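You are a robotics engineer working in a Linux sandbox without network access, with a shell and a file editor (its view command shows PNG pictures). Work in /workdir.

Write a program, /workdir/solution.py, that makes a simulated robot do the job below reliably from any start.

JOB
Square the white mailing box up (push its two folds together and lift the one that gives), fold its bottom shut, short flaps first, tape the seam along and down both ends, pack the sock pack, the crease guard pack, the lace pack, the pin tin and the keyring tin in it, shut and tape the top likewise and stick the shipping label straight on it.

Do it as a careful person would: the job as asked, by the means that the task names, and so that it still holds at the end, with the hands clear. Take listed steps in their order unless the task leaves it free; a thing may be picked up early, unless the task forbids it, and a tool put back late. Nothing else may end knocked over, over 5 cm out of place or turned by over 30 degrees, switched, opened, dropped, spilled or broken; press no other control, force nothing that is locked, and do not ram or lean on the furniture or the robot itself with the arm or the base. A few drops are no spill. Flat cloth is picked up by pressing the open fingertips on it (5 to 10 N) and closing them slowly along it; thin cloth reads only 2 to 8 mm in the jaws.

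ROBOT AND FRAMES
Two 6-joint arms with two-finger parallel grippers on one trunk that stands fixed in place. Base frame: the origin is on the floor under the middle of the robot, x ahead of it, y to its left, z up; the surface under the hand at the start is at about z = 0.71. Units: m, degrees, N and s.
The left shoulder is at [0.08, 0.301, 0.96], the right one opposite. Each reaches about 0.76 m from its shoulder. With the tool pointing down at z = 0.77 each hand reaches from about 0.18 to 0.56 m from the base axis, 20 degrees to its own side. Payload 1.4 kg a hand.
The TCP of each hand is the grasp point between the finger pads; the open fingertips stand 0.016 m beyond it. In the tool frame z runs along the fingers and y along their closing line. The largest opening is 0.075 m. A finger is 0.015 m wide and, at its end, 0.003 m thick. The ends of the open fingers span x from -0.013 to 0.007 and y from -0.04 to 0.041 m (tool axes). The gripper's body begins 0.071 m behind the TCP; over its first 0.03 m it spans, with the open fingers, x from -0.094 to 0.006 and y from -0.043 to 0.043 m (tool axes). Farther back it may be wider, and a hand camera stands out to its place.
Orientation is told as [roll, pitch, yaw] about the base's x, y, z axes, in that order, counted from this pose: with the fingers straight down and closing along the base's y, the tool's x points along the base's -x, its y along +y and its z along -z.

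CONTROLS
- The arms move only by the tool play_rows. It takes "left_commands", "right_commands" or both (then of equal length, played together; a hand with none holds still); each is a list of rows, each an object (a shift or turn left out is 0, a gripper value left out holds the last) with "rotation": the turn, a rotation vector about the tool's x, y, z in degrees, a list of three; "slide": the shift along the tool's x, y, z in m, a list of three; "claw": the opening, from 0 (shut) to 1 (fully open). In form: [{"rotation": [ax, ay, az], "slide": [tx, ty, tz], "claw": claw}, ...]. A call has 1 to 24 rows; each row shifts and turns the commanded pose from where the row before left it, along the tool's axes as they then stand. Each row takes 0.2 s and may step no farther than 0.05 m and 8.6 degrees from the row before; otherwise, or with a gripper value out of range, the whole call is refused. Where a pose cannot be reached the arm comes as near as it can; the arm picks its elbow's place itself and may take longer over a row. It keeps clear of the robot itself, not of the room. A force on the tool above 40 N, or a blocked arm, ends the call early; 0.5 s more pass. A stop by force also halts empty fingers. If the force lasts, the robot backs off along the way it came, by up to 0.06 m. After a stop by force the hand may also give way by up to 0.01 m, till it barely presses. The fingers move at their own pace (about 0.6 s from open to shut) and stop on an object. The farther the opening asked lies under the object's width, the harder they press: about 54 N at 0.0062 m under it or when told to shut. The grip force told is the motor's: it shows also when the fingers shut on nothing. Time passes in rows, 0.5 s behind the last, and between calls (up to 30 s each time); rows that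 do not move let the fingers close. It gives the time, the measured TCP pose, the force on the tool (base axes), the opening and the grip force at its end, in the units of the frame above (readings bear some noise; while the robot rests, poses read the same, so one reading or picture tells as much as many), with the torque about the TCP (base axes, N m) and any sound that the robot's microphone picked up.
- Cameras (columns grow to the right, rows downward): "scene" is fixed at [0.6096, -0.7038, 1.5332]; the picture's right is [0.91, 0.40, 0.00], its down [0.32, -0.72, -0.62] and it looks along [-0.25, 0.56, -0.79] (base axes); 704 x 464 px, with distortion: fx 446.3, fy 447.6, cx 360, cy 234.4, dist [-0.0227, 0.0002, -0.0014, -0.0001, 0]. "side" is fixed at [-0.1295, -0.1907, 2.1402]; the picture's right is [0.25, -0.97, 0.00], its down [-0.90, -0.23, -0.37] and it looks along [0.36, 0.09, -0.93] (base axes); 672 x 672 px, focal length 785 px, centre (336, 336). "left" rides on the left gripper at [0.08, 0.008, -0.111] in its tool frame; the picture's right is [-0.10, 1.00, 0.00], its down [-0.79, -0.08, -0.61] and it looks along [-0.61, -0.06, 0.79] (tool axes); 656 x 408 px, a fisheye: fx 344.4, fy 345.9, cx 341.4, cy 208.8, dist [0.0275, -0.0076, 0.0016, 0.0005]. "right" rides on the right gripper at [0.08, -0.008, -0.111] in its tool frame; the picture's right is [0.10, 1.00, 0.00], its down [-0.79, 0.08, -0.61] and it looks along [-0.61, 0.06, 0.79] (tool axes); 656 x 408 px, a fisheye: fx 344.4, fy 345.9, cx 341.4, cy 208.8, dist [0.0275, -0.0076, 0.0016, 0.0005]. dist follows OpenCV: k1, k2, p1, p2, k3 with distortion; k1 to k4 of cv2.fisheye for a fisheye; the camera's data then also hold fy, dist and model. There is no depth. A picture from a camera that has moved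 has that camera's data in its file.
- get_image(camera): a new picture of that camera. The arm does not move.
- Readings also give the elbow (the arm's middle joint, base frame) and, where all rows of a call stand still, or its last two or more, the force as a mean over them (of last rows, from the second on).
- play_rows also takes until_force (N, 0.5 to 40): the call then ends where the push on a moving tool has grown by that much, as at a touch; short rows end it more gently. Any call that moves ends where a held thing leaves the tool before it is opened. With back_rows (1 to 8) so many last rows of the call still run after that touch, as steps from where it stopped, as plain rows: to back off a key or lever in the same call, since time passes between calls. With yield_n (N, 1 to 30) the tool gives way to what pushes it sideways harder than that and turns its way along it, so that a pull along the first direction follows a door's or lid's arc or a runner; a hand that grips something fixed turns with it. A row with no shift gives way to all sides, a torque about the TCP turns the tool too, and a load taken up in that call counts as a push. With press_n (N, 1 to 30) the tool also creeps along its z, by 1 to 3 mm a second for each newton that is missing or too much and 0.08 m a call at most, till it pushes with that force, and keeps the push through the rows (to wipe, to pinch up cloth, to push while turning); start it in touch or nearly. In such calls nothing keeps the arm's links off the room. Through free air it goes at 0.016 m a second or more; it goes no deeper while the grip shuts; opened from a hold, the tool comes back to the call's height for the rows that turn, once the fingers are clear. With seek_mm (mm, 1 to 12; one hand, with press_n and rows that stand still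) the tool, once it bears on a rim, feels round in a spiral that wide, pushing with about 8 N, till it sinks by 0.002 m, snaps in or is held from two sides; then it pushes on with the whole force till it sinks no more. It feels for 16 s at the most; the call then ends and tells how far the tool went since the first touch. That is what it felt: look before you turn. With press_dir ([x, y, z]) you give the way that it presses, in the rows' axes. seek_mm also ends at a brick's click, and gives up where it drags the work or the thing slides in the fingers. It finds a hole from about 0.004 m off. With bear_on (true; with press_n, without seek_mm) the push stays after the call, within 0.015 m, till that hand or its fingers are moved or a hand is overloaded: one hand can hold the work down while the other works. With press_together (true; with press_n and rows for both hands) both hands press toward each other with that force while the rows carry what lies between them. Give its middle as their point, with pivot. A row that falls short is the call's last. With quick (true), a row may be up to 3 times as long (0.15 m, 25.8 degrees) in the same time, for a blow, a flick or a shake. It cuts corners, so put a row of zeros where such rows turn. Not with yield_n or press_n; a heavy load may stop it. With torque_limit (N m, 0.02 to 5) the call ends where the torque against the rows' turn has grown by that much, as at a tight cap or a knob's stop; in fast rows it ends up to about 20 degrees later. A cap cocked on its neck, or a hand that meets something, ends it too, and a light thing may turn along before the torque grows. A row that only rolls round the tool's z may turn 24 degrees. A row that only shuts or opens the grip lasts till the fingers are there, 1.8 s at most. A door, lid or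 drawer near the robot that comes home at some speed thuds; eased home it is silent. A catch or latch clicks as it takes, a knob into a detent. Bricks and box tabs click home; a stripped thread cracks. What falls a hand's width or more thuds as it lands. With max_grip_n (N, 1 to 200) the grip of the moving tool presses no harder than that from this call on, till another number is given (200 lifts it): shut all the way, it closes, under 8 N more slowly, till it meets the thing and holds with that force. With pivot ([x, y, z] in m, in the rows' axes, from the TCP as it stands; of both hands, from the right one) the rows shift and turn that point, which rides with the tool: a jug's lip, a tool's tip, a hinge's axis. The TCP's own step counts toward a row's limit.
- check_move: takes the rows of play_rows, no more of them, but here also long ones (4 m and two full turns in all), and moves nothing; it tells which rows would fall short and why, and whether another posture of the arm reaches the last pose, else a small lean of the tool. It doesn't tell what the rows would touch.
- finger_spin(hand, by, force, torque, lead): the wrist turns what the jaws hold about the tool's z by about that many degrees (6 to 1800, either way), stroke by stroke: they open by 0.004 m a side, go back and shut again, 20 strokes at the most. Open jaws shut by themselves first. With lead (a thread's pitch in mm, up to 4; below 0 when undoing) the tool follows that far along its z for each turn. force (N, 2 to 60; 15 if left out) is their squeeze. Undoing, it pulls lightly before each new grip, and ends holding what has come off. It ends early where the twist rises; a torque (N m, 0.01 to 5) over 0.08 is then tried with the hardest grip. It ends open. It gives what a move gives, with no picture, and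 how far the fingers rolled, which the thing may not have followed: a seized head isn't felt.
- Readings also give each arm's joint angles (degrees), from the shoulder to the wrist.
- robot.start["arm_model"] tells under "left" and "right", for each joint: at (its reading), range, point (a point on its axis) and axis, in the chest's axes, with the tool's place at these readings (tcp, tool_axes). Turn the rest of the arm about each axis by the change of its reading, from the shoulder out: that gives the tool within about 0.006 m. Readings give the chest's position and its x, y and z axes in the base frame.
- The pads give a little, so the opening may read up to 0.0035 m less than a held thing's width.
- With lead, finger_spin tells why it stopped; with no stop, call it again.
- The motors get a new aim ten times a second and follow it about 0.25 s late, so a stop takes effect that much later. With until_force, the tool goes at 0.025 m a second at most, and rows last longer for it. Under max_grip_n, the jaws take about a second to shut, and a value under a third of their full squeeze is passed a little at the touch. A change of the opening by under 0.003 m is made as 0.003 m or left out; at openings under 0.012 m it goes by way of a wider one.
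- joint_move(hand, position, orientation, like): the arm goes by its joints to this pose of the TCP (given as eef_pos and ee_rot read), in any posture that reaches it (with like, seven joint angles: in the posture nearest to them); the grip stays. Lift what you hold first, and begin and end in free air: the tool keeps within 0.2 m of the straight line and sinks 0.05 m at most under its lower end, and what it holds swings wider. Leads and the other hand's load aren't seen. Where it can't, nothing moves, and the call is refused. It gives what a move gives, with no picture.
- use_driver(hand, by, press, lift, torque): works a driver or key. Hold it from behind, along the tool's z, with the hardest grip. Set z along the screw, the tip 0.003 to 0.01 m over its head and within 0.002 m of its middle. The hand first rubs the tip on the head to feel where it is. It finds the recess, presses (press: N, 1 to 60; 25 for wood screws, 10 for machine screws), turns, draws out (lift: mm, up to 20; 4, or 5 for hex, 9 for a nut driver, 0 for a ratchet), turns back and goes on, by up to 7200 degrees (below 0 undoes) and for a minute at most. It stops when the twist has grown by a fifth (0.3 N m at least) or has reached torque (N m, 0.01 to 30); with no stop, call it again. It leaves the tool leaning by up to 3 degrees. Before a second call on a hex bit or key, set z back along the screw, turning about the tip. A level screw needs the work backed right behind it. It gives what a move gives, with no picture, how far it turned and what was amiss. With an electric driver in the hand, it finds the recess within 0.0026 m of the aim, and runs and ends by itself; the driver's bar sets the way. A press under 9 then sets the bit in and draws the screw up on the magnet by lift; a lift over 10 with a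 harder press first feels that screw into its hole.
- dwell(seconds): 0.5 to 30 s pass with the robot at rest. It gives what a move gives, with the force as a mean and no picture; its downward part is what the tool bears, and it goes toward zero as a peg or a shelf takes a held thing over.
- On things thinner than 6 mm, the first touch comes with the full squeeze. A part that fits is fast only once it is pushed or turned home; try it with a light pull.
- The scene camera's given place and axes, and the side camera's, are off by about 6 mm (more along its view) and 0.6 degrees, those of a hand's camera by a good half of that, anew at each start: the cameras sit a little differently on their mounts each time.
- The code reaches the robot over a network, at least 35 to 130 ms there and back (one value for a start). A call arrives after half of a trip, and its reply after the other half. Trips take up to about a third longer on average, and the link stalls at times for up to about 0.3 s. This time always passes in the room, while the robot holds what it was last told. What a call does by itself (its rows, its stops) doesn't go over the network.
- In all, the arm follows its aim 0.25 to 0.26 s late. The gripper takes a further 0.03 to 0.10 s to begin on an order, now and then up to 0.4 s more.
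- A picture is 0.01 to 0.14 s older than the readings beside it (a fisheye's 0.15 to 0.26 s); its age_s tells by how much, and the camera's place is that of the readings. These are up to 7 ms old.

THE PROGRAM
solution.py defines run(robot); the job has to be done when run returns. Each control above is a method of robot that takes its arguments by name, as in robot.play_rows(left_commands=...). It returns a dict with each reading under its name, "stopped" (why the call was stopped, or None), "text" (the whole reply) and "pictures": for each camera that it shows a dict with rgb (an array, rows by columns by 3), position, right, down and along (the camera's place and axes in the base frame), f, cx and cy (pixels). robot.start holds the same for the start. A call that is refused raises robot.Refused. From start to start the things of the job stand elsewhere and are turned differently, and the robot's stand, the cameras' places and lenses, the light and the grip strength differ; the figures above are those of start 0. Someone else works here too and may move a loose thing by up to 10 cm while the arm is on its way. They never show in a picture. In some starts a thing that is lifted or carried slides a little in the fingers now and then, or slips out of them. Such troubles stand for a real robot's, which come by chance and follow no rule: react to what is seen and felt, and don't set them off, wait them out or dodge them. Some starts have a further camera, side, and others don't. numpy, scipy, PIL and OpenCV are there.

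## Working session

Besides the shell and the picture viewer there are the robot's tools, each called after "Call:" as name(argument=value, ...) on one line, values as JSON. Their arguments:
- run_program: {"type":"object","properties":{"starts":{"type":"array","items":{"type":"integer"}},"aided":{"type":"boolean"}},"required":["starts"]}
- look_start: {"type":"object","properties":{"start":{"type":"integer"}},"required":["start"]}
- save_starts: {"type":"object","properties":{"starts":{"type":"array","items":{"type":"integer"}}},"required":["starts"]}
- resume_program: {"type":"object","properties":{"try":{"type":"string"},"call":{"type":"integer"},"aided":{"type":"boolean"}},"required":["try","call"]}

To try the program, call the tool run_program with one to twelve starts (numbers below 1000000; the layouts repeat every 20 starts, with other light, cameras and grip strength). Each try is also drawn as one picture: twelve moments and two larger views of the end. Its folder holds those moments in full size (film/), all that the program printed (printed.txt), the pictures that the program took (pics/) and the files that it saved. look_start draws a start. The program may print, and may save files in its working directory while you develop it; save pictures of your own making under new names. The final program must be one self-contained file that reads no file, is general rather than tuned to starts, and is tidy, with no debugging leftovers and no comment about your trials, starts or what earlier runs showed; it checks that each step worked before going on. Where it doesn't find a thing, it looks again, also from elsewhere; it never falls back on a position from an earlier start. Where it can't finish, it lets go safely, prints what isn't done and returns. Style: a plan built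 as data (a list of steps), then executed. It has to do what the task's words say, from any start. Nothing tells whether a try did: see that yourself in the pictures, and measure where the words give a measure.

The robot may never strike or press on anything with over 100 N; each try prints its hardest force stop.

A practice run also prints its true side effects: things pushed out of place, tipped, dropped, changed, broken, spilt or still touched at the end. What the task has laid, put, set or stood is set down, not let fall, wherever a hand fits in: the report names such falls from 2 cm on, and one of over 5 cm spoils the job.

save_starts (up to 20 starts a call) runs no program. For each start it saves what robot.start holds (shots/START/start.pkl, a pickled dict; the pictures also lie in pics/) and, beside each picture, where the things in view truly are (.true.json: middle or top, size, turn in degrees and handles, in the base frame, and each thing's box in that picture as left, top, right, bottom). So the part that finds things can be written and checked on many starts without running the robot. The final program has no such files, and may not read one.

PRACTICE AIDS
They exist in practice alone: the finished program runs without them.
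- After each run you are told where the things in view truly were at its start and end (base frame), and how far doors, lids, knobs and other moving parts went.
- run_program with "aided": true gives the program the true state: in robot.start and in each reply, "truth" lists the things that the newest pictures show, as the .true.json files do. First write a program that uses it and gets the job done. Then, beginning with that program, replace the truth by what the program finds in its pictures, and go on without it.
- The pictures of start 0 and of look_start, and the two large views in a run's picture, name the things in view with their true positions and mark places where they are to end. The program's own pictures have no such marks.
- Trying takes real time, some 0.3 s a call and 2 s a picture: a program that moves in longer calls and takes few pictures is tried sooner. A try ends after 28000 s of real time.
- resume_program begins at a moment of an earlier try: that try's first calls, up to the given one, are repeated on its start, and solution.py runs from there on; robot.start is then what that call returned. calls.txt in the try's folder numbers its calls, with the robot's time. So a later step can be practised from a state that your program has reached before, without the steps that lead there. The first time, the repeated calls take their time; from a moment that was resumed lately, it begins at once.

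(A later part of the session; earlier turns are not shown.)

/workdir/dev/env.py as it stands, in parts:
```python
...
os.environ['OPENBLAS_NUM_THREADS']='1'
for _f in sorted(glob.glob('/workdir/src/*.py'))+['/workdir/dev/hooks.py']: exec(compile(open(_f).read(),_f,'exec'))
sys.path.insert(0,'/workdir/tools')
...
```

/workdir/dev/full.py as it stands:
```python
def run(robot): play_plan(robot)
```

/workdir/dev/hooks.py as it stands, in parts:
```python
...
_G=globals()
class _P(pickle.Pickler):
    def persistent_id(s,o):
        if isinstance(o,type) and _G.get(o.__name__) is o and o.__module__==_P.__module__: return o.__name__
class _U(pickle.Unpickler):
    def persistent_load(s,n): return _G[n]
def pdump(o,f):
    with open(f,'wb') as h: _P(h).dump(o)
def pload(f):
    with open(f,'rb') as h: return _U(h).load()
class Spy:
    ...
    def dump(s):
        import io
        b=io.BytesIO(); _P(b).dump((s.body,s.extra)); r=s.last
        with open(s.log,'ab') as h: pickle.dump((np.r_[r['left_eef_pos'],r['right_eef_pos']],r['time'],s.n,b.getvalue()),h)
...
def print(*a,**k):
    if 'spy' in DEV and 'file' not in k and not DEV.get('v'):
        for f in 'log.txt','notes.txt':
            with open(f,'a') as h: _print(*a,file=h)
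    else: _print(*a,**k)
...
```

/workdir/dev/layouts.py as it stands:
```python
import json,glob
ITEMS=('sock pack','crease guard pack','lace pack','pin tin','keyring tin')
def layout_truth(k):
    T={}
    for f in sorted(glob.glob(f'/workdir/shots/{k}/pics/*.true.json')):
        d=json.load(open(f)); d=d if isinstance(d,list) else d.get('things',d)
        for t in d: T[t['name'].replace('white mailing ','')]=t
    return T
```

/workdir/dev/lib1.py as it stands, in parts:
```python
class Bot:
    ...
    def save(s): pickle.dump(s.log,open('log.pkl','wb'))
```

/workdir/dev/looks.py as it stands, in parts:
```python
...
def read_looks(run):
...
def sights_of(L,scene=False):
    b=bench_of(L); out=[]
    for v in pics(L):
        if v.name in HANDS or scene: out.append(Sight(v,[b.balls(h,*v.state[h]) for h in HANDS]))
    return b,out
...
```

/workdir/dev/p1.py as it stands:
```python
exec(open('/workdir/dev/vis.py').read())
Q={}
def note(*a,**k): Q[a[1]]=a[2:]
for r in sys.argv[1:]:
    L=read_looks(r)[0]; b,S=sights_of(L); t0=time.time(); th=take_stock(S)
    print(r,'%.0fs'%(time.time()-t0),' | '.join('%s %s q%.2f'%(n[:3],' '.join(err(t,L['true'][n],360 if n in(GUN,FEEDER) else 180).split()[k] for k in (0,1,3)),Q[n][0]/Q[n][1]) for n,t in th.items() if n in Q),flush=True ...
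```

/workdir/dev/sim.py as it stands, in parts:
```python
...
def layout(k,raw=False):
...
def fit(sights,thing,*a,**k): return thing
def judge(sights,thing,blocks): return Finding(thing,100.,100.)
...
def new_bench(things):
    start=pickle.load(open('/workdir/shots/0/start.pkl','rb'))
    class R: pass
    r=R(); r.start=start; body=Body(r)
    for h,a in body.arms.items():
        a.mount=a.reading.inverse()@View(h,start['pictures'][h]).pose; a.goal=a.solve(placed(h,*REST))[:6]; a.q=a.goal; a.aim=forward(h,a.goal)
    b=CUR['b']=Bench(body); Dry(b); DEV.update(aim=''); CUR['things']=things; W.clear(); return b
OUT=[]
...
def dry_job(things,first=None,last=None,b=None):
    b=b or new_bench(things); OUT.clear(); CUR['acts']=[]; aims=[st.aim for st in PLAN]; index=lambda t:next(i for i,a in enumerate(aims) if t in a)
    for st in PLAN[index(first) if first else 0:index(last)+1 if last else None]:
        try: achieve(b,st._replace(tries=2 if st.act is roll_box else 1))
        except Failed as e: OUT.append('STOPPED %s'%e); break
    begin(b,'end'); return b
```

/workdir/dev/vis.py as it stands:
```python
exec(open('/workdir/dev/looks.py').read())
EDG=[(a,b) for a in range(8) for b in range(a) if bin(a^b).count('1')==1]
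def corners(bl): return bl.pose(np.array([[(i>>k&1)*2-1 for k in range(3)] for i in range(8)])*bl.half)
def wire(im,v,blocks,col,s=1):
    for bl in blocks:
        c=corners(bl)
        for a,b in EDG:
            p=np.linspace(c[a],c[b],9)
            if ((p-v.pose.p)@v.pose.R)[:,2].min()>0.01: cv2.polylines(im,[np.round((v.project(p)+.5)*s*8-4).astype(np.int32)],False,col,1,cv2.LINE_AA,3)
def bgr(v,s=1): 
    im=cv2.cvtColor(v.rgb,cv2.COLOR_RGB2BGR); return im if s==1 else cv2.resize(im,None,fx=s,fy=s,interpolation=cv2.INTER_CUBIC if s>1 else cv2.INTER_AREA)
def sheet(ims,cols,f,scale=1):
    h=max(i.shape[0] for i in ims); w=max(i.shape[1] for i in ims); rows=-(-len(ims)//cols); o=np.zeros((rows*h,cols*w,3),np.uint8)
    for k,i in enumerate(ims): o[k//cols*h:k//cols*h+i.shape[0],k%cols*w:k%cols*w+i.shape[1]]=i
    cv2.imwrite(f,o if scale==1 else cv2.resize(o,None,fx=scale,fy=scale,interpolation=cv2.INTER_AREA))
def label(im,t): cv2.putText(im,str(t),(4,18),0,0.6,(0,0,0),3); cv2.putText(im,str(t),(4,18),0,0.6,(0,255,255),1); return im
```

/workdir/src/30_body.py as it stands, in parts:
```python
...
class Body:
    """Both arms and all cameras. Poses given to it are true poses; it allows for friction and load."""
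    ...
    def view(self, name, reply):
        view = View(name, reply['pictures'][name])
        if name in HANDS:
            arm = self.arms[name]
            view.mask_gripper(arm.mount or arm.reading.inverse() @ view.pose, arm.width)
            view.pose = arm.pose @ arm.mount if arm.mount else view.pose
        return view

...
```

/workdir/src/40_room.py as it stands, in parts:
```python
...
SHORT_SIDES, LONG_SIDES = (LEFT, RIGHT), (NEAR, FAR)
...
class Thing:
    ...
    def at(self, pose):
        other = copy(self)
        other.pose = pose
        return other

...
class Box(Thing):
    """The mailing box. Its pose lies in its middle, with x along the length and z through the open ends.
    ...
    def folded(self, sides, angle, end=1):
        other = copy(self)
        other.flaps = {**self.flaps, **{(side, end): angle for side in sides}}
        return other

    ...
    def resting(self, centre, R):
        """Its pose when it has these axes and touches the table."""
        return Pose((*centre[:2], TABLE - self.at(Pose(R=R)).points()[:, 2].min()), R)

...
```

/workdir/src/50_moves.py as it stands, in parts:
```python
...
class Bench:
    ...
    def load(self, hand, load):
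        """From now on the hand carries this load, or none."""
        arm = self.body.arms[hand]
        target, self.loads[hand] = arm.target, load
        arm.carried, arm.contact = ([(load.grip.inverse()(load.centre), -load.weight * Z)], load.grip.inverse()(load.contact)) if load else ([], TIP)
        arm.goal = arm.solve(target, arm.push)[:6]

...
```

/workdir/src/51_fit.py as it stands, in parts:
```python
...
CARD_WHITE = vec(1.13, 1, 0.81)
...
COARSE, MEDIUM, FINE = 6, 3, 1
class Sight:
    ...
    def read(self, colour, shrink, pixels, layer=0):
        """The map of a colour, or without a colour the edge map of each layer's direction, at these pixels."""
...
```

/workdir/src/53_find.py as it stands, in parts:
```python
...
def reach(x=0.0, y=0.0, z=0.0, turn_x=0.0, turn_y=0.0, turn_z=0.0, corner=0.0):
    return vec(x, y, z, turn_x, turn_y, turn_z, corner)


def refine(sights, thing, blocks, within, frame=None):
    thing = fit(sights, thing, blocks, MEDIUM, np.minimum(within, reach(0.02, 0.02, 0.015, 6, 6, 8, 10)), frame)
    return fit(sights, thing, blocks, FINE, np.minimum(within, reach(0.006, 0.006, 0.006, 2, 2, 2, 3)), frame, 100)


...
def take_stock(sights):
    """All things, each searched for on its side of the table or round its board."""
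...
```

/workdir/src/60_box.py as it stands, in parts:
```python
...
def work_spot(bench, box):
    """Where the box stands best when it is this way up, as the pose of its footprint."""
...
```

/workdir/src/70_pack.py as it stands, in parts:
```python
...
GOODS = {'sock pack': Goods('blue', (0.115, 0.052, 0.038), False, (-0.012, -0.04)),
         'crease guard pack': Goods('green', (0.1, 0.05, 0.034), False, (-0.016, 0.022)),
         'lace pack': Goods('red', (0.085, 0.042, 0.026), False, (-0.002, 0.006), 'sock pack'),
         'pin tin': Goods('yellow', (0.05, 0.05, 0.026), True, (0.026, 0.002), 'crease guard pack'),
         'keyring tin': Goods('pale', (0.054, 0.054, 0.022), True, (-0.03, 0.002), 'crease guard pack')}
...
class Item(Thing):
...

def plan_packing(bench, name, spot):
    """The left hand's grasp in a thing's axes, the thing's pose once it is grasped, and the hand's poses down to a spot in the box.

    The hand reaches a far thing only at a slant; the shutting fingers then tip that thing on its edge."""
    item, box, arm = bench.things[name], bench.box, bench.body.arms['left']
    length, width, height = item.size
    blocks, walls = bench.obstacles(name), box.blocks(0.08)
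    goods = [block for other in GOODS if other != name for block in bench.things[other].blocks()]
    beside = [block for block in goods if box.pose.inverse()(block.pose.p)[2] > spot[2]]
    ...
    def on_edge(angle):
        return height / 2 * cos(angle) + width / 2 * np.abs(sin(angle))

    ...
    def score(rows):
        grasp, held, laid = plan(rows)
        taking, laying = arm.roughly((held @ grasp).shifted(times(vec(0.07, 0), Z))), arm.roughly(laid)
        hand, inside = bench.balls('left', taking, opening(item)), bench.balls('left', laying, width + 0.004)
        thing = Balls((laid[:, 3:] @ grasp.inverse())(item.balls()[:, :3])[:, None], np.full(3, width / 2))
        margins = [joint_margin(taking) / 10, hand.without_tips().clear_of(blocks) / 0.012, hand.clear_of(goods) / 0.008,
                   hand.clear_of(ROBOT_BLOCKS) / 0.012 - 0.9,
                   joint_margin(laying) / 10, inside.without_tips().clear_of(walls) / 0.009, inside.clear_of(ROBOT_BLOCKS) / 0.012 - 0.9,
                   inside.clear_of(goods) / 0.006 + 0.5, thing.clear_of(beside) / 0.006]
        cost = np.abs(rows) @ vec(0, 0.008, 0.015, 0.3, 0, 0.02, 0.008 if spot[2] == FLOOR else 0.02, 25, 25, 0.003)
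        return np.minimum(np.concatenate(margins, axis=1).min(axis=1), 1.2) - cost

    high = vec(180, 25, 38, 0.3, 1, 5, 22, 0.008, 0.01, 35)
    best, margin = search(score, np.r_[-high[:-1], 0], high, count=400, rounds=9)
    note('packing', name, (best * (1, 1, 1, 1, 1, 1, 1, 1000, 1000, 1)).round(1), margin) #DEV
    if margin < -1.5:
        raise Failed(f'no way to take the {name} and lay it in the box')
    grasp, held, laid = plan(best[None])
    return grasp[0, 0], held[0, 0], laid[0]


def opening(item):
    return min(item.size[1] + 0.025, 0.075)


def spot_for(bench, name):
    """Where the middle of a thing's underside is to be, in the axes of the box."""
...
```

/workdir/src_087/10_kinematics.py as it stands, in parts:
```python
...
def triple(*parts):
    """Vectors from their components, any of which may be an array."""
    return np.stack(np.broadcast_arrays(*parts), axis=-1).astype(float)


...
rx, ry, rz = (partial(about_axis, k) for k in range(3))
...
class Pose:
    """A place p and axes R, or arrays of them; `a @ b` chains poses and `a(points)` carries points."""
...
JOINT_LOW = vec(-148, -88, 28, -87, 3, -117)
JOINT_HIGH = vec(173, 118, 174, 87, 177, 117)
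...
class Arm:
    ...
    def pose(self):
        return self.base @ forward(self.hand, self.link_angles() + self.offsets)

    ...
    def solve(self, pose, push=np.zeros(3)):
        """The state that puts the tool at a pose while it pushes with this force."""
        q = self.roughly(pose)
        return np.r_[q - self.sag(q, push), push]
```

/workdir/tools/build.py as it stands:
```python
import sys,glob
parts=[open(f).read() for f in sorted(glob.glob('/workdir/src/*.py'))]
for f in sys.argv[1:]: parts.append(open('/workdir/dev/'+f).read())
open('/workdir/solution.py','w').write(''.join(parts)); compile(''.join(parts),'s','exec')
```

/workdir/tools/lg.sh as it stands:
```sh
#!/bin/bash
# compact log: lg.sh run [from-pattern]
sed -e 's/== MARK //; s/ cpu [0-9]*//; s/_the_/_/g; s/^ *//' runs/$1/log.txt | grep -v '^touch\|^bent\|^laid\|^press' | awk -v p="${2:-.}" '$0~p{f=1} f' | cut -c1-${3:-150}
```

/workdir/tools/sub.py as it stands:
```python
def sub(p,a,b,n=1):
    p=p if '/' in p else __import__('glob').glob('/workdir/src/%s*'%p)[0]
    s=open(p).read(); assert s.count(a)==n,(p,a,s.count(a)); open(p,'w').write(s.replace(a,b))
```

View /tmp/a.png

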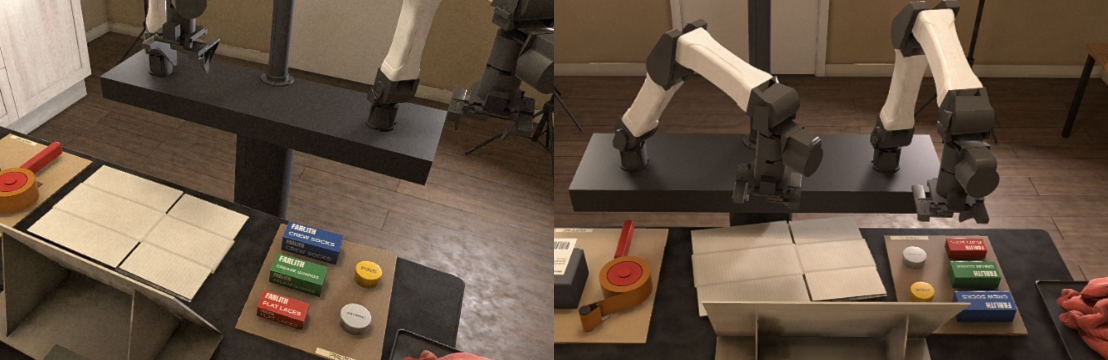

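```bash
cd /workdir && python3 - <<'EOF'
import sys; sys.path.insert(0,'/workdir/tools')
from sub import sub
sub('53','Pose(middle + goods.size[2] / 2 * Z), 0.17)','Pose(middle + goods.size[2] / 2 * Z), 0.12)')
EOF
python3 tools/build.py hooks.py full.py
cat > dev/t36.py <<'EOF'
exec(open('/workdir/dev/sim.py').read())
_st=Body.states
def states(s,h,poses,push=(0,0,0)):
    try: return _st(s,h,poses,push)
    except Failed:
        q=np.array([s.arms[h].solve(p)[:6] for p in poses]); print('>'.join('%s:%d'%(f.name,f.lineno) for f in traceback.extract_stack()[-6:-1]),np.minimum(q-JOINT_LOW,JOINT_HIGH-q).min(0)); raise
Body.states=states
for k in map(int,sys.argv[1:]):
    th=layout(k); b=new_bench(th); b.things=dict(th); b.homes={n:t.pose for n,t in th.items()}
    box=Box(Pose(R=rz(90))).folded(SHORT_SIDES+LONG_SIDES,90.,-1); sp=work_spot(b,box); b.box=box.at(box.resting(sp.p,sp.R)); CUR['lim']=.4
    dry_job(None,'sock','keyring',b); print(k,*OUT,sep='\n')
EOF
(python3 dev/t36.py 12 & python3 dev/p1.py 087_start143 087_start152; wait)
```

```text
12
   pack the keyring tin| packing keyring tin [154.4  -8.5  -0.2   0.2   0.9  -0.7  -0.1   0.1  -0.   28.5] -0.693
pack the keyring tin: kl17@0.85 5 kl30@0.85 -1
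087_start143 27s box -2 -2 0.0 q0.35 | lea 3 1 0.4 q0.38 | pri -5 1 0.3 q0.24 | soc -4 1 -0.1 q0.43 | cre -5 1 -0.2 q0.44 | lac -4 1 1.4 q0.39 | pin -2 1 0.0 q0.44 | key -4 1 0.0 q0.42 | wor -4 1 0.3 q0.39 | tap -3 1 -0.0 q0.41 | lab -2 1 -0.1 q0.44
087_start152 25s box -3 1 -0.3 q0.31 | lea 5 -2 -0.3 q0.33 | pri -1 1 -0.5 q0.28 | soc -0 2 0.2 q0.42 | cre -0 2 -0.5 q0.36 | lac 20 -18 -86.3 q0.23 | pin -2 2 0.0 q0.46 | key -1 2 0.0 q0.37 | wor -5 4 0.1 q0.34 | tap -4 4 -0.0 q0.39 | lab -5 4 -0.1 q0.44
```

```bash
cd /workdir && python3 - <<'EOF'
import sys; sys.path.insert(0,'/workdir/tools')
from sub import sub
sub('53','''        rough = fit(sights, rough, blocks, COARSE, np.minimum(within, reach(0.04, 0.04, turn_z=20, corner=10)), count=80)
        found.append(judge(sights, refine(sights, rough, blocks, within), blocks))
''','''        starts = [rough, rough.at(rough.pose @ Pose(R=rz(90)))] if isinstance(guess, Item) and not guess.round else [rough]
        nearer = [fit(sights, start, blocks, COARSE, np.minimum(within, reach(0.04, 0.04, turn_z=20, corner=10)), count=80) for start in starts]
        found.append(max((judge(sights, refine(sights, thing, blocks, within), blocks) for thing in nearer), key=lambda one: one.score))
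''')
EOF
python3 tools/build.py hooks.py full.py; grep -h "packing" runs/08[5-7]*/notes.txt | awk '$NF<0.2' | head -20; grep -n "JOINT_LOW" src/10_kinematics.py | head -3
cat > dev/t37.py <<'EOF'
exec(open('/workdir/dev/sim.py').read())
k=12; th=layout(k); b=new_bench(th); b.things=dict(th); b.homes={n:t.pose for n,t in th.items()}
box=Box(Pose(R=rz(90))).folded(SHORT_SIDES+LONG_SIDES,90.,-1); sp=work_spot(b,box); b.box=box.at(box.resting(sp.p,sp.R))
for n in list(GOODS)[:4]:
    s=spot_for(b,n); b.things[n]=b.things[n].at(b.box.pose@Pose(s+GOODS[n].size[2]/2*Z))
src=open('/workdir/src/70_pack.py').read(); src=src[src.index('def plan_packing'):src.index('def opening')]
src=src.replace("        cost = np.abs","        if len(rows)==1: print(np.round([m.min() for m in margins],2),taking.round(),laying[0,[0,-1]].round())\n        cost = np.abs").replace("    note('packing'","    score(best[None]); print(best,margin); note('packing'")
exec(src)
for dy,yaw in (0,0),(.018,-5),(-.018,5):
    bb=b.box; old=dict(b.things); M=Pose((0,dy,0))@Pose(sp.p,rz(yaw))@Pose(-sp.p)
    for n in ['box']+list(GOODS)[:4]: b.things[n]=b.things[n].at(M@b.things[n].pose)
    with suppress(Failed): plan_packing(b,'keyring tin',spot_for(b,'keyring tin'))
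    b.things=old
EOF
(python3 dev/t37.py & python3 dev/p1.py 087_start152; wait)
```

```text
600 packing sock pack [-169.8  -18.9   -0.    -0.3    0.8   -1.7   -6.    -1.3   -3.7   16.6] 0.1072
639 packing crease guard pack [172.8   7.8   0.3  -0.   -0.1  -1.   -6.4  -0.4   0.   10.2] -2.18
645 packing crease guard pack [172.8   7.8   0.3  -0.   -0.1  -1.   -6.4  -0.4   0.   10.2] -2.18
651 packing crease guard pack [172.8   7.8   0.3  -0.   -0.1  -1.   -6.4  -0.4   0.   10.2] -2.18
657 packing crease guard pack [172.8   7.8   0.3  -0.   -0.1  -1.   -6.4  -0.4   0.   10.2] -2.18
663 packing crease guard pack [172.8   7.8   0.3  -0.   -0.1  -1.   -6.4  -0.4   0.   10.2] -2.18
447 packing sock pack [155.4  -2.   -0.2   0.2   0.6   2.4  -5.7   3.1  -3.8  28.6] 0.1101
472 packing sock pack [-106.6   -3.1   -0.1    0.3    0.6    2.6   -6.8   -0.    -0.    20.1] -0.08131
487 packing sock pack [155.4  -2.   -0.2   0.2   0.6   2.4  -5.7   3.1  -3.8  28.6] 0.1101
510 packing sock pack [155.4  -2.   -0.2   0.2   0.6   2.4  -5.7   3.1  -3.8  28.6] 0.1101
534 packing sock pack [155.4  -2.   -0.2   0.2   0.6   2.4  -5.7   3.1  -3.8  28.6] 0.1101
445 packing sock pack [177.7  -2.4   0.    0.3   0.9   1.2  -6.7   3.1  -2.1  17.3] 0.1252
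481 packing crease guard pack [-20.   -0.1   0.    0.1   0.5  -4.3  11.8  -0.2   0.8  20.1] -0.2897
548 packing crease guard pack [-73.1   2.    0.7  -0.   -0.1   0.1  -7.1   0.1  -0.3  26.3] -2.36
554 packing crease guard pack [-73.1   2.    0.7  -0.   -0.1   0.1  -7.1   0.1  -0.3  26.3] -2.36
559 packing crease guard pack [-73.1   2.    0.7  -0.   -0.1   0.1  -7.1   0.1  -0.3  26.3] -2.36
564 packing crease guard pack [-73.1   2.    0.7  -0.   -0.1   0.1  -7.1   0.1  -0.3  26.3] -2.36
569 packing crease guard pack [-73.1   2.    0.7  -0.   -0.1   0.1  -7.1   0.1  -0.3  26.3] -2.36
593 packing pin tin [116.9   3.5   3.   -0.    0.2  -0.3  -8.4  -0.5  -5.7  10.7] -0.302
    packing pin tin [116.9   3.5   3.   -0.    0.2  -0.3  -8.4  -0.5  -5.7  10.7] -0.302
152:JOINT_LOW = vec(-148, -88, 28, -87, 3, -117)
210:    return np.minimum(q - JOINT_LOW, JOINT_HIGH - q).min(axis=-1)
[ 1.8   0.29  8.   -0.61  3.41 -0.18  4.43 -0.03  1.39] [[[-19.  -4. 151.  30. 100.  71.]
  [-19.  15. 156.   5. 100.  71.]]] [[ 55.  23.  84.  52.  86. -35.]
 [ 54.  46.  88.  37.  84. -36.]]
[-180.     -10.551    0.328   -0.059    0.471   -0.279   -0.014   -0.002   -0.      12.601] -0.8184088924185331
[ 3.08  2.4   8.    1.66 -0.34  0.48  4.43 -0.26  0.91] [[[-17.  31. 118.  56.  90.   0.]
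  [-17.  43. 119.  43.  90.   0.]]] [[ 37.   7. 117.  31.  66. 120.]
 [ 38.  36. 120.  12.  68. 120.]]
[107.594  25.      0.078  -0.045  -0.502  -5.     -0.1     0.001   0.     12.754] -0.7119697383171779
[ 1.89  0.29  8.   -0.61  3.41 -0.55  3.93 -0.02  1.01] [[[-22.  -3. 150.  30.  97.  68.]
  [-22.  16. 155.   6.  97.  68.]]] [[ 57.  19.  93.  38.  90. -29.]
 [ 56.  52.  78.  44.  86. -30.]]
[-180.      -7.729    0.19    -0.11     0.416   -0.484    0.012    0.      -0.      23.966] -0.7901186111654346
087_start152 29s box -3 1 -0.3 q0.31 | lea 5 -2 -0.3 q0.33 | pri -1 1 -0.5 q0.28 | soc -0 2 0.2 q0.42 | cre -0 2 -0.5 q0.36 | lac -1 -23 2.1 q0.35 | pin -2 2 0.0 q0.46 | key -1 2 0.0 q0.37 | wor -5 4 0.1 q0.34 | tap -4 4 -0.0 q0.39 | lab -5 4 -0.1 q0.44
```

```bash
cd /workdir && tools/lg.sh 087_start152 | tail -8; grep -n "packing" runs/086_start132/notes.txt; sed -i 's/^exec(src)/exec(src.replace("count=400, rounds=9","count=2500, rounds=9"))/' dev/t37.py && time python3 dev/t37.py
```

```text
take the tape gun in the right hand: the right hand has missed the tape gun
no truth for tape gun KeyError('red tape gun')
take_tape_gun_in_right_hand#3 call 348 time 607.9
no truth for tape gun KeyError('red tape gun')
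no truth for tape gun KeyError('red tape gun')
take the tape gun in the right hand: the right hand has missed the tape gun
no truth for tape gun KeyError('red tape gun')
stopped call 374 time 637.9
[ 1.89  0.55  8.   -0.35  1.23 -0.35  4.43 -0.01  0.45] [[[-11.  -3. 150.  31.  83. -75.]
  [-11.  16. 155.   7.  83. -75.]]] [[ 55.  37.  61.  75.  86. -35.]
 [ 55.  48.  85.  41.  86. -35.]]
[26.69  -6.795 -0.166 -0.002  0.27  -0.092 -0.144  0.003 -0.     1.425] -0.5017242652547597
[ 3.27  2.4   8.    2.07 -0.35  0.48  4.43 -0.26  1.02] [[[-27.  29. 120.  54.  83.  15.]
  [-27.  42. 121.  41.  83.  15.]]] [[ 38.  14. 103.  51.  68. 120.]
 [ 38.  36. 120.  12.  68. 120.]]
[134.121  25.      0.042  -0.002  -0.855  -5.     -0.109   0.     -0.      0.   ] -0.6536741277060671
[ 1.89  0.55  8.   -0.35  0.86 -0.35  4.27 -0.01  0.45] [[[-11.  -3. 150.  31.  83. -75.]
  [-11.  16. 155.   7.  83. -75.]]] [[ 56.  43.  51.  78.  87. -29.]
 [ 56.  52.  78.  45.  87. -29.]]
[26.69  -6.795 -0.166 -0.002  0.27  -0.092 -0.144  0.003 -0.     1.425] -0.5017242652547597
real	0m6.566s
user	0m6.021s
sys	0m0.462s
```

```bash
cd /workdir && python3 - <<'EOF'
import sys; sys.path.insert(0,'/workdir/tools')
from sub import sub
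sub('70','''        slant = np.sign(slant) * np.maximum(np.abs(slant) - 10, 0) * (not item.round)
''','''        slant = np.sign(slant) * np.maximum(np.abs(slant) - 10, 0)
        slant, dip = (0 * slant, slant) if item.round else (slant, 0 * slant)
''')
sub('70','''        laid = box.pose @ Pose(spot + triple(shift, aside, on_edge(lean) + rises), rx(-lean) @ rz(skew + 180 * (flip > 0) - spin)) @ grasp
''','''        axes = rx(-lean) @ rz(skew + 180 * (flip > 0)) @ ry(dip) @ rz(-spin)
        laid = box.pose @ Pose(spot + triple(shift, aside, on_edge(np.hypot(lean, dip)) + rises), axes) @ grasp
''')
sub('70','''    The hand reaches a far thing only at a slant; the shutting fingers then tip that thing on its edge."""''','''    The hand reaches a far pack only at a slant; the shutting fingers then tip it on its edge. A tin may dip as it is laid."""''')
sub('70','count=400, rounds=9','count=1200, rounds=9')
EOF
python3 tools/build.py hooks.py full.py; sed -i 's/^exec(src.rep.*/exec(src)/' dev/t37.py; time python3 dev/t37.py; (python3 dev/t36.py 12 13 19 5 0 & python3 dev/t36.py 3 7 9 17 15 11; wait)
```

```text
[3.07 1.64 8.   0.74 3.79 0.6  4.43 0.59 1.01] [[[  3.  11. 140.  37. 101. -50.]
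  [  3.  27. 143.  18. 101. -50.]]] [[ 53.  15.  94.  41.  82. -36.]
 [ 52.  43.  91.  36.  80. -37.]]
[ 36.103  13.659 -38.      0.003   0.206  -0.141  -1.57    0.     -0.002  19.24 ] -0.24001681128370445
[2.8  1.63 8.   0.73 3.65 0.59 4.43 0.6  1.02] [[[  5.   9. 143.  35. 102. -57.]
  [  5.  26. 146.  15. 102. -57.]]] [[ 52.  15.  93.  47.  81. -42.]
 [ 51.  40.  96.  35.  79. -43.]]
[ 27.768  13.748 -37.907   0.219   0.959  -0.057  -1.543   0.     -0.002  15.462] -0.290952544034463
[3.8  1.66 8.   0.76 4.06 0.6  4.43 0.6  1.03] [[[-30.  16. 133.  42.  83.  31.]
  [-30.  31. 136.  25.  83.  31.]]] [[ 55.  10. 106.  22.  85. -31.]
 [ 54.  47.  84.  38.  81. -30.]]
[151.825  13.821 -38.      0.01    0.21   -0.038  -1.608  -0.     -0.002  31.171] -0.27479647984879607
12
   pack the keyring tin| packing keyring tin [ 31.1  11.8 -37.9  -0.    0.6   2.2  -4.6  -0.6  -4.8  18.9] -0.1688
13
19
5
   pack the pin tin| packing pin tin [115.8   3.2   0.2  -0.1   0.4   0.3  -1.1   0.1  -2.8  24.3] 0.1262
0
3
7
9
17
15
11
real	0m3.179s
user	0m2.922s
sys	0m0.252s
```

```bash
cd /workdir && python3 - <<'EOF'
import sys; sys.path.insert(0,'/workdir/tools')
from sub import sub
sub('70','(0 * slant, slant) if item.round','(0 * slant, 0.6 * slant) if item.round')
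EOF
python3 tools/build.py hooks.py full.py; python3 dev/t37.py | grep -v '^ \['; ls state | wc -l; du -sh state; cat dev/full.py
```

```text
[ 1.9   0.57  8.   -0.33  3.66 -0.33  4.14 -0.04  0.26] [[[-11.  -3. 150.  31.  84. -74.]
  [-11.  16. 155.   7.  84. -74.]]] [[ 57.  10. 105.  29.  91. -35.]
[26.553 -6.355  0.03  -0.029  0.529 -0.443 -0.096  0.005 -0.    30.185] -0.6119669709107214
[ 2.09  0.88  8.   -0.02  3.76 -0.02  4.43 -0.01 -0.01] [[[ -6.   0. 149.  31.  90. -69.]
  [ -6.  19. 153.   8.  90. -69.]]] [[ 55.  10. 103.  38.  89. -42.]
[ 27.039  -0.35  -22.294   0.003   0.363  -1.13   -0.105   0.006   0.     23.852] -0.6079405506459087
[ 1.9   0.57  8.   -0.33  3.35 -0.33  3.86 -0.04  0.26] [[[-11.  -3. 150.  31.  84. -74.]
  [-11.  16. 155.   7.  84. -74.]]] [[ 57.  14. 101.  30.  91. -30.]
[26.553 -6.355  0.03  -0.029  0.529 -0.443 -0.096  0.005 -0.    30.185] -0.611965956805804
11
7.4G	state
def run(robot): play_plan(robot)
```

```bash
cd /workdir && python3 - <<'EOF'
import sys; sys.path.insert(0,'/workdir/tools')
from sub import sub
sub('70','(0 * slant, 0.6 * slant) if item.round','(0 * slant, slant) if item.round')
EOF
python3 tools/build.py hooks.py full.py; ls -la state; rm -rf src_088; cp -r src src_088
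```

```text
total 7700232
drwxr-xr-x  2 agent agent       4096 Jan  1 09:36 .
drwxr-xr-x 15 agent agent       4096 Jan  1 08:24 ..
-rw-r--r--  1 agent agent       3129 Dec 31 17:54 0.269_0.450_0.991_0.270_-0.451_0.992_t64.pkl
-rw-r--r--  1 agent agent       3173 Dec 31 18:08 0.292_0.076_0.976_0.289_-0.382_0.739_t116.pkl
-rw-r--r--  1 agent agent       3174 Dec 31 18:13 0.324_0.166_0.727_0.324_-0.264_0.733_t79.pkl
-rw-r--r--  1 agent agent  482095630 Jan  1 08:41 1798791923_13717.log
-rw-r--r--  1 agent agent 1291666624 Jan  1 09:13 1798791924_13733.log
-rw-r--r--  1 agent agent  176224457 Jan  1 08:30 1798791924_13737.log
-rw-r--r--  1 agent agent 1367748007 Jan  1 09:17 1798791924_13741.log
-rw-r--r--  1 agent agent  532177054 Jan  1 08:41 1798791945_13749.log
-rw-r--r--  1 agent agent 1404988104 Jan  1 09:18 1798791946_13757.log
-rw-r--r--  1 agent agent 1304623664 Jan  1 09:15 1798791947_13766.log
-rw-r--r--  1 agent agent 1325444907 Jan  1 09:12 1798791948_13773.log
```

```bash
cd /workdir && rm state/*.log && mkdir -p state/blobs && python3 - <<'EOF'
import sys; sys.path.insert(0,'/workdir/tools')
from sub import sub
sub('/workdir/dev/hooks.py','''        if isinstance(o,type) and _G.get(o.__name__) is o and o.__module__==_P.__module__: return o.__name__
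''','''        if isinstance(o,type) and _G.get(o.__name__) is o and o.__module__==_P.__module__: return o.__name__
        if type(o) is np.ndarray and o.nbytes>60000:
            import zlib; f='/workdir/state/blobs/%x_%d.npy'%(zlib.crc32(o.tobytes()),o.nbytes)
            if not os.path.exists(f): np.save(f,o)
            return f
''')
sub('/workdir/dev/hooks.py',"    def persistent_load(s,n): return _G[n]","    def persistent_load(s,n): return np.load(n) if n[0]=='/' else _G[n]")
EOF
python3 tools/build.py hooks.py full.py && python3 - <<'EOF'
exec(open('/workdir/dev/sim.py').read())
import io
b=new_bench(layout(0)); b.things=layout(0); b.body.robot=None
h=io.BytesIO(); _P(h).dump(b); print(len(h.getvalue())); _U(io.BytesIO(h.getvalue())).load(); print(os.listdir('/workdir/state/blobs'))
EOF
```

```text
84170
['1b73fd75_1070592.npy', 'efc2fe5a_802944.npy', '4fde98a9_802944.npy', 'e6d1a841_1070592.npy']
```

```bash
cd /workdir && cat > /tmp/m.py <<'EOF'
exec(open('/workdir/dev/vis.py').read())
import resource
rss=lambda:resource.getrusage(resource.RUSAGE_SELF).ru_maxrss/1024
print('import',rss()); L=read_looks('087_start140')[0]; print('looks',rss()); b,S=sights_of(L); print('sights',rss()); th=take_stock(S); print('stock',rss())
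EOF
python3 /tmp/m.py; free -m; nproc; grep -h "MARK" runs/087_start143/log.txt | tail -1; sed -n 1,14p src/10_kinematics.py; env | grep -i thread
```

```text
import 94.41796875
looks 99.29296875
sights 218.9765625
stock 470.46875
               total        used        free      shared  buff/cache   available
Mem:            3984         350        3494          13         368        3634
Swap:              0           0           0
2
== MARK stopped call 429 time 640.0 cpu 60
from contextlib import suppress
from copy import copy
from functools import partial
from typing import Callable, NamedTuple

import cv2
import numpy as np
import scipy.sparse as sparse
from scipy.optimize import least_squares
from scipy.sparse.csgraph import connected_components
from scipy.spatial.transform import Rotation

cv2.setNumThreads(1)
```

```bash
cd /workdir && python3 - <<'EOF'
import sys; sys.path.insert(0,'/workdir/tools')
from sub import sub
sub('51','''        rgb = view.rgb / CARD_WHITE
        self.rgb = (rgb / np.percentile(rgb.max(axis=2), 97)).astype(np.float32)
''','''        self.white = np.float32(CARD_WHITE * np.percentile((view.rgb / CARD_WHITE).max(axis=2), 97))

    @property
    def rgb(self):
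        return self.view.rgb / self.white
''')
sub('51',"np.pad(maps * self.view.free[::shrink, ::shrink], ((0, 0), (1, 1), (1, 1))).astype(np.float16)","np.pad(np.int8(np.round(127 * maps * self.view.free[::shrink, ::shrink])), ((0, 0), (1, 1), (1, 1)))")
sub('51',"return maps[layer, rows, columns].astype(np.float32)","return maps[layer, rows, columns] / np.float32(127)")
EOF
python3 tools/build.py hooks.py full.py; (python3 /tmp/m.py & python3 dev/p1.py 087_start143; wait); rm -rf src_088; cp -r src src_088
```

```text
087_start143 23s box -2 -2 -0.0 q0.36 | lea 3 2 0.3 q0.38 | pri -5 1 0.2 q0.24 | soc -4 1 0.2 q0.44 | cre -4 1 0.4 q0.44 | lac -4 1 0.1 q0.39 | pin -2 0 0.0 q0.44 | key -4 1 0.0 q0.42 | wor -4 1 0.2 q0.40 | tap -3 1 0.3 q0.41 | lab -2 1 -0.1 q0.44
import 92.90625
looks 97.78125
sights 152.6796875
stock 275.00390625
```

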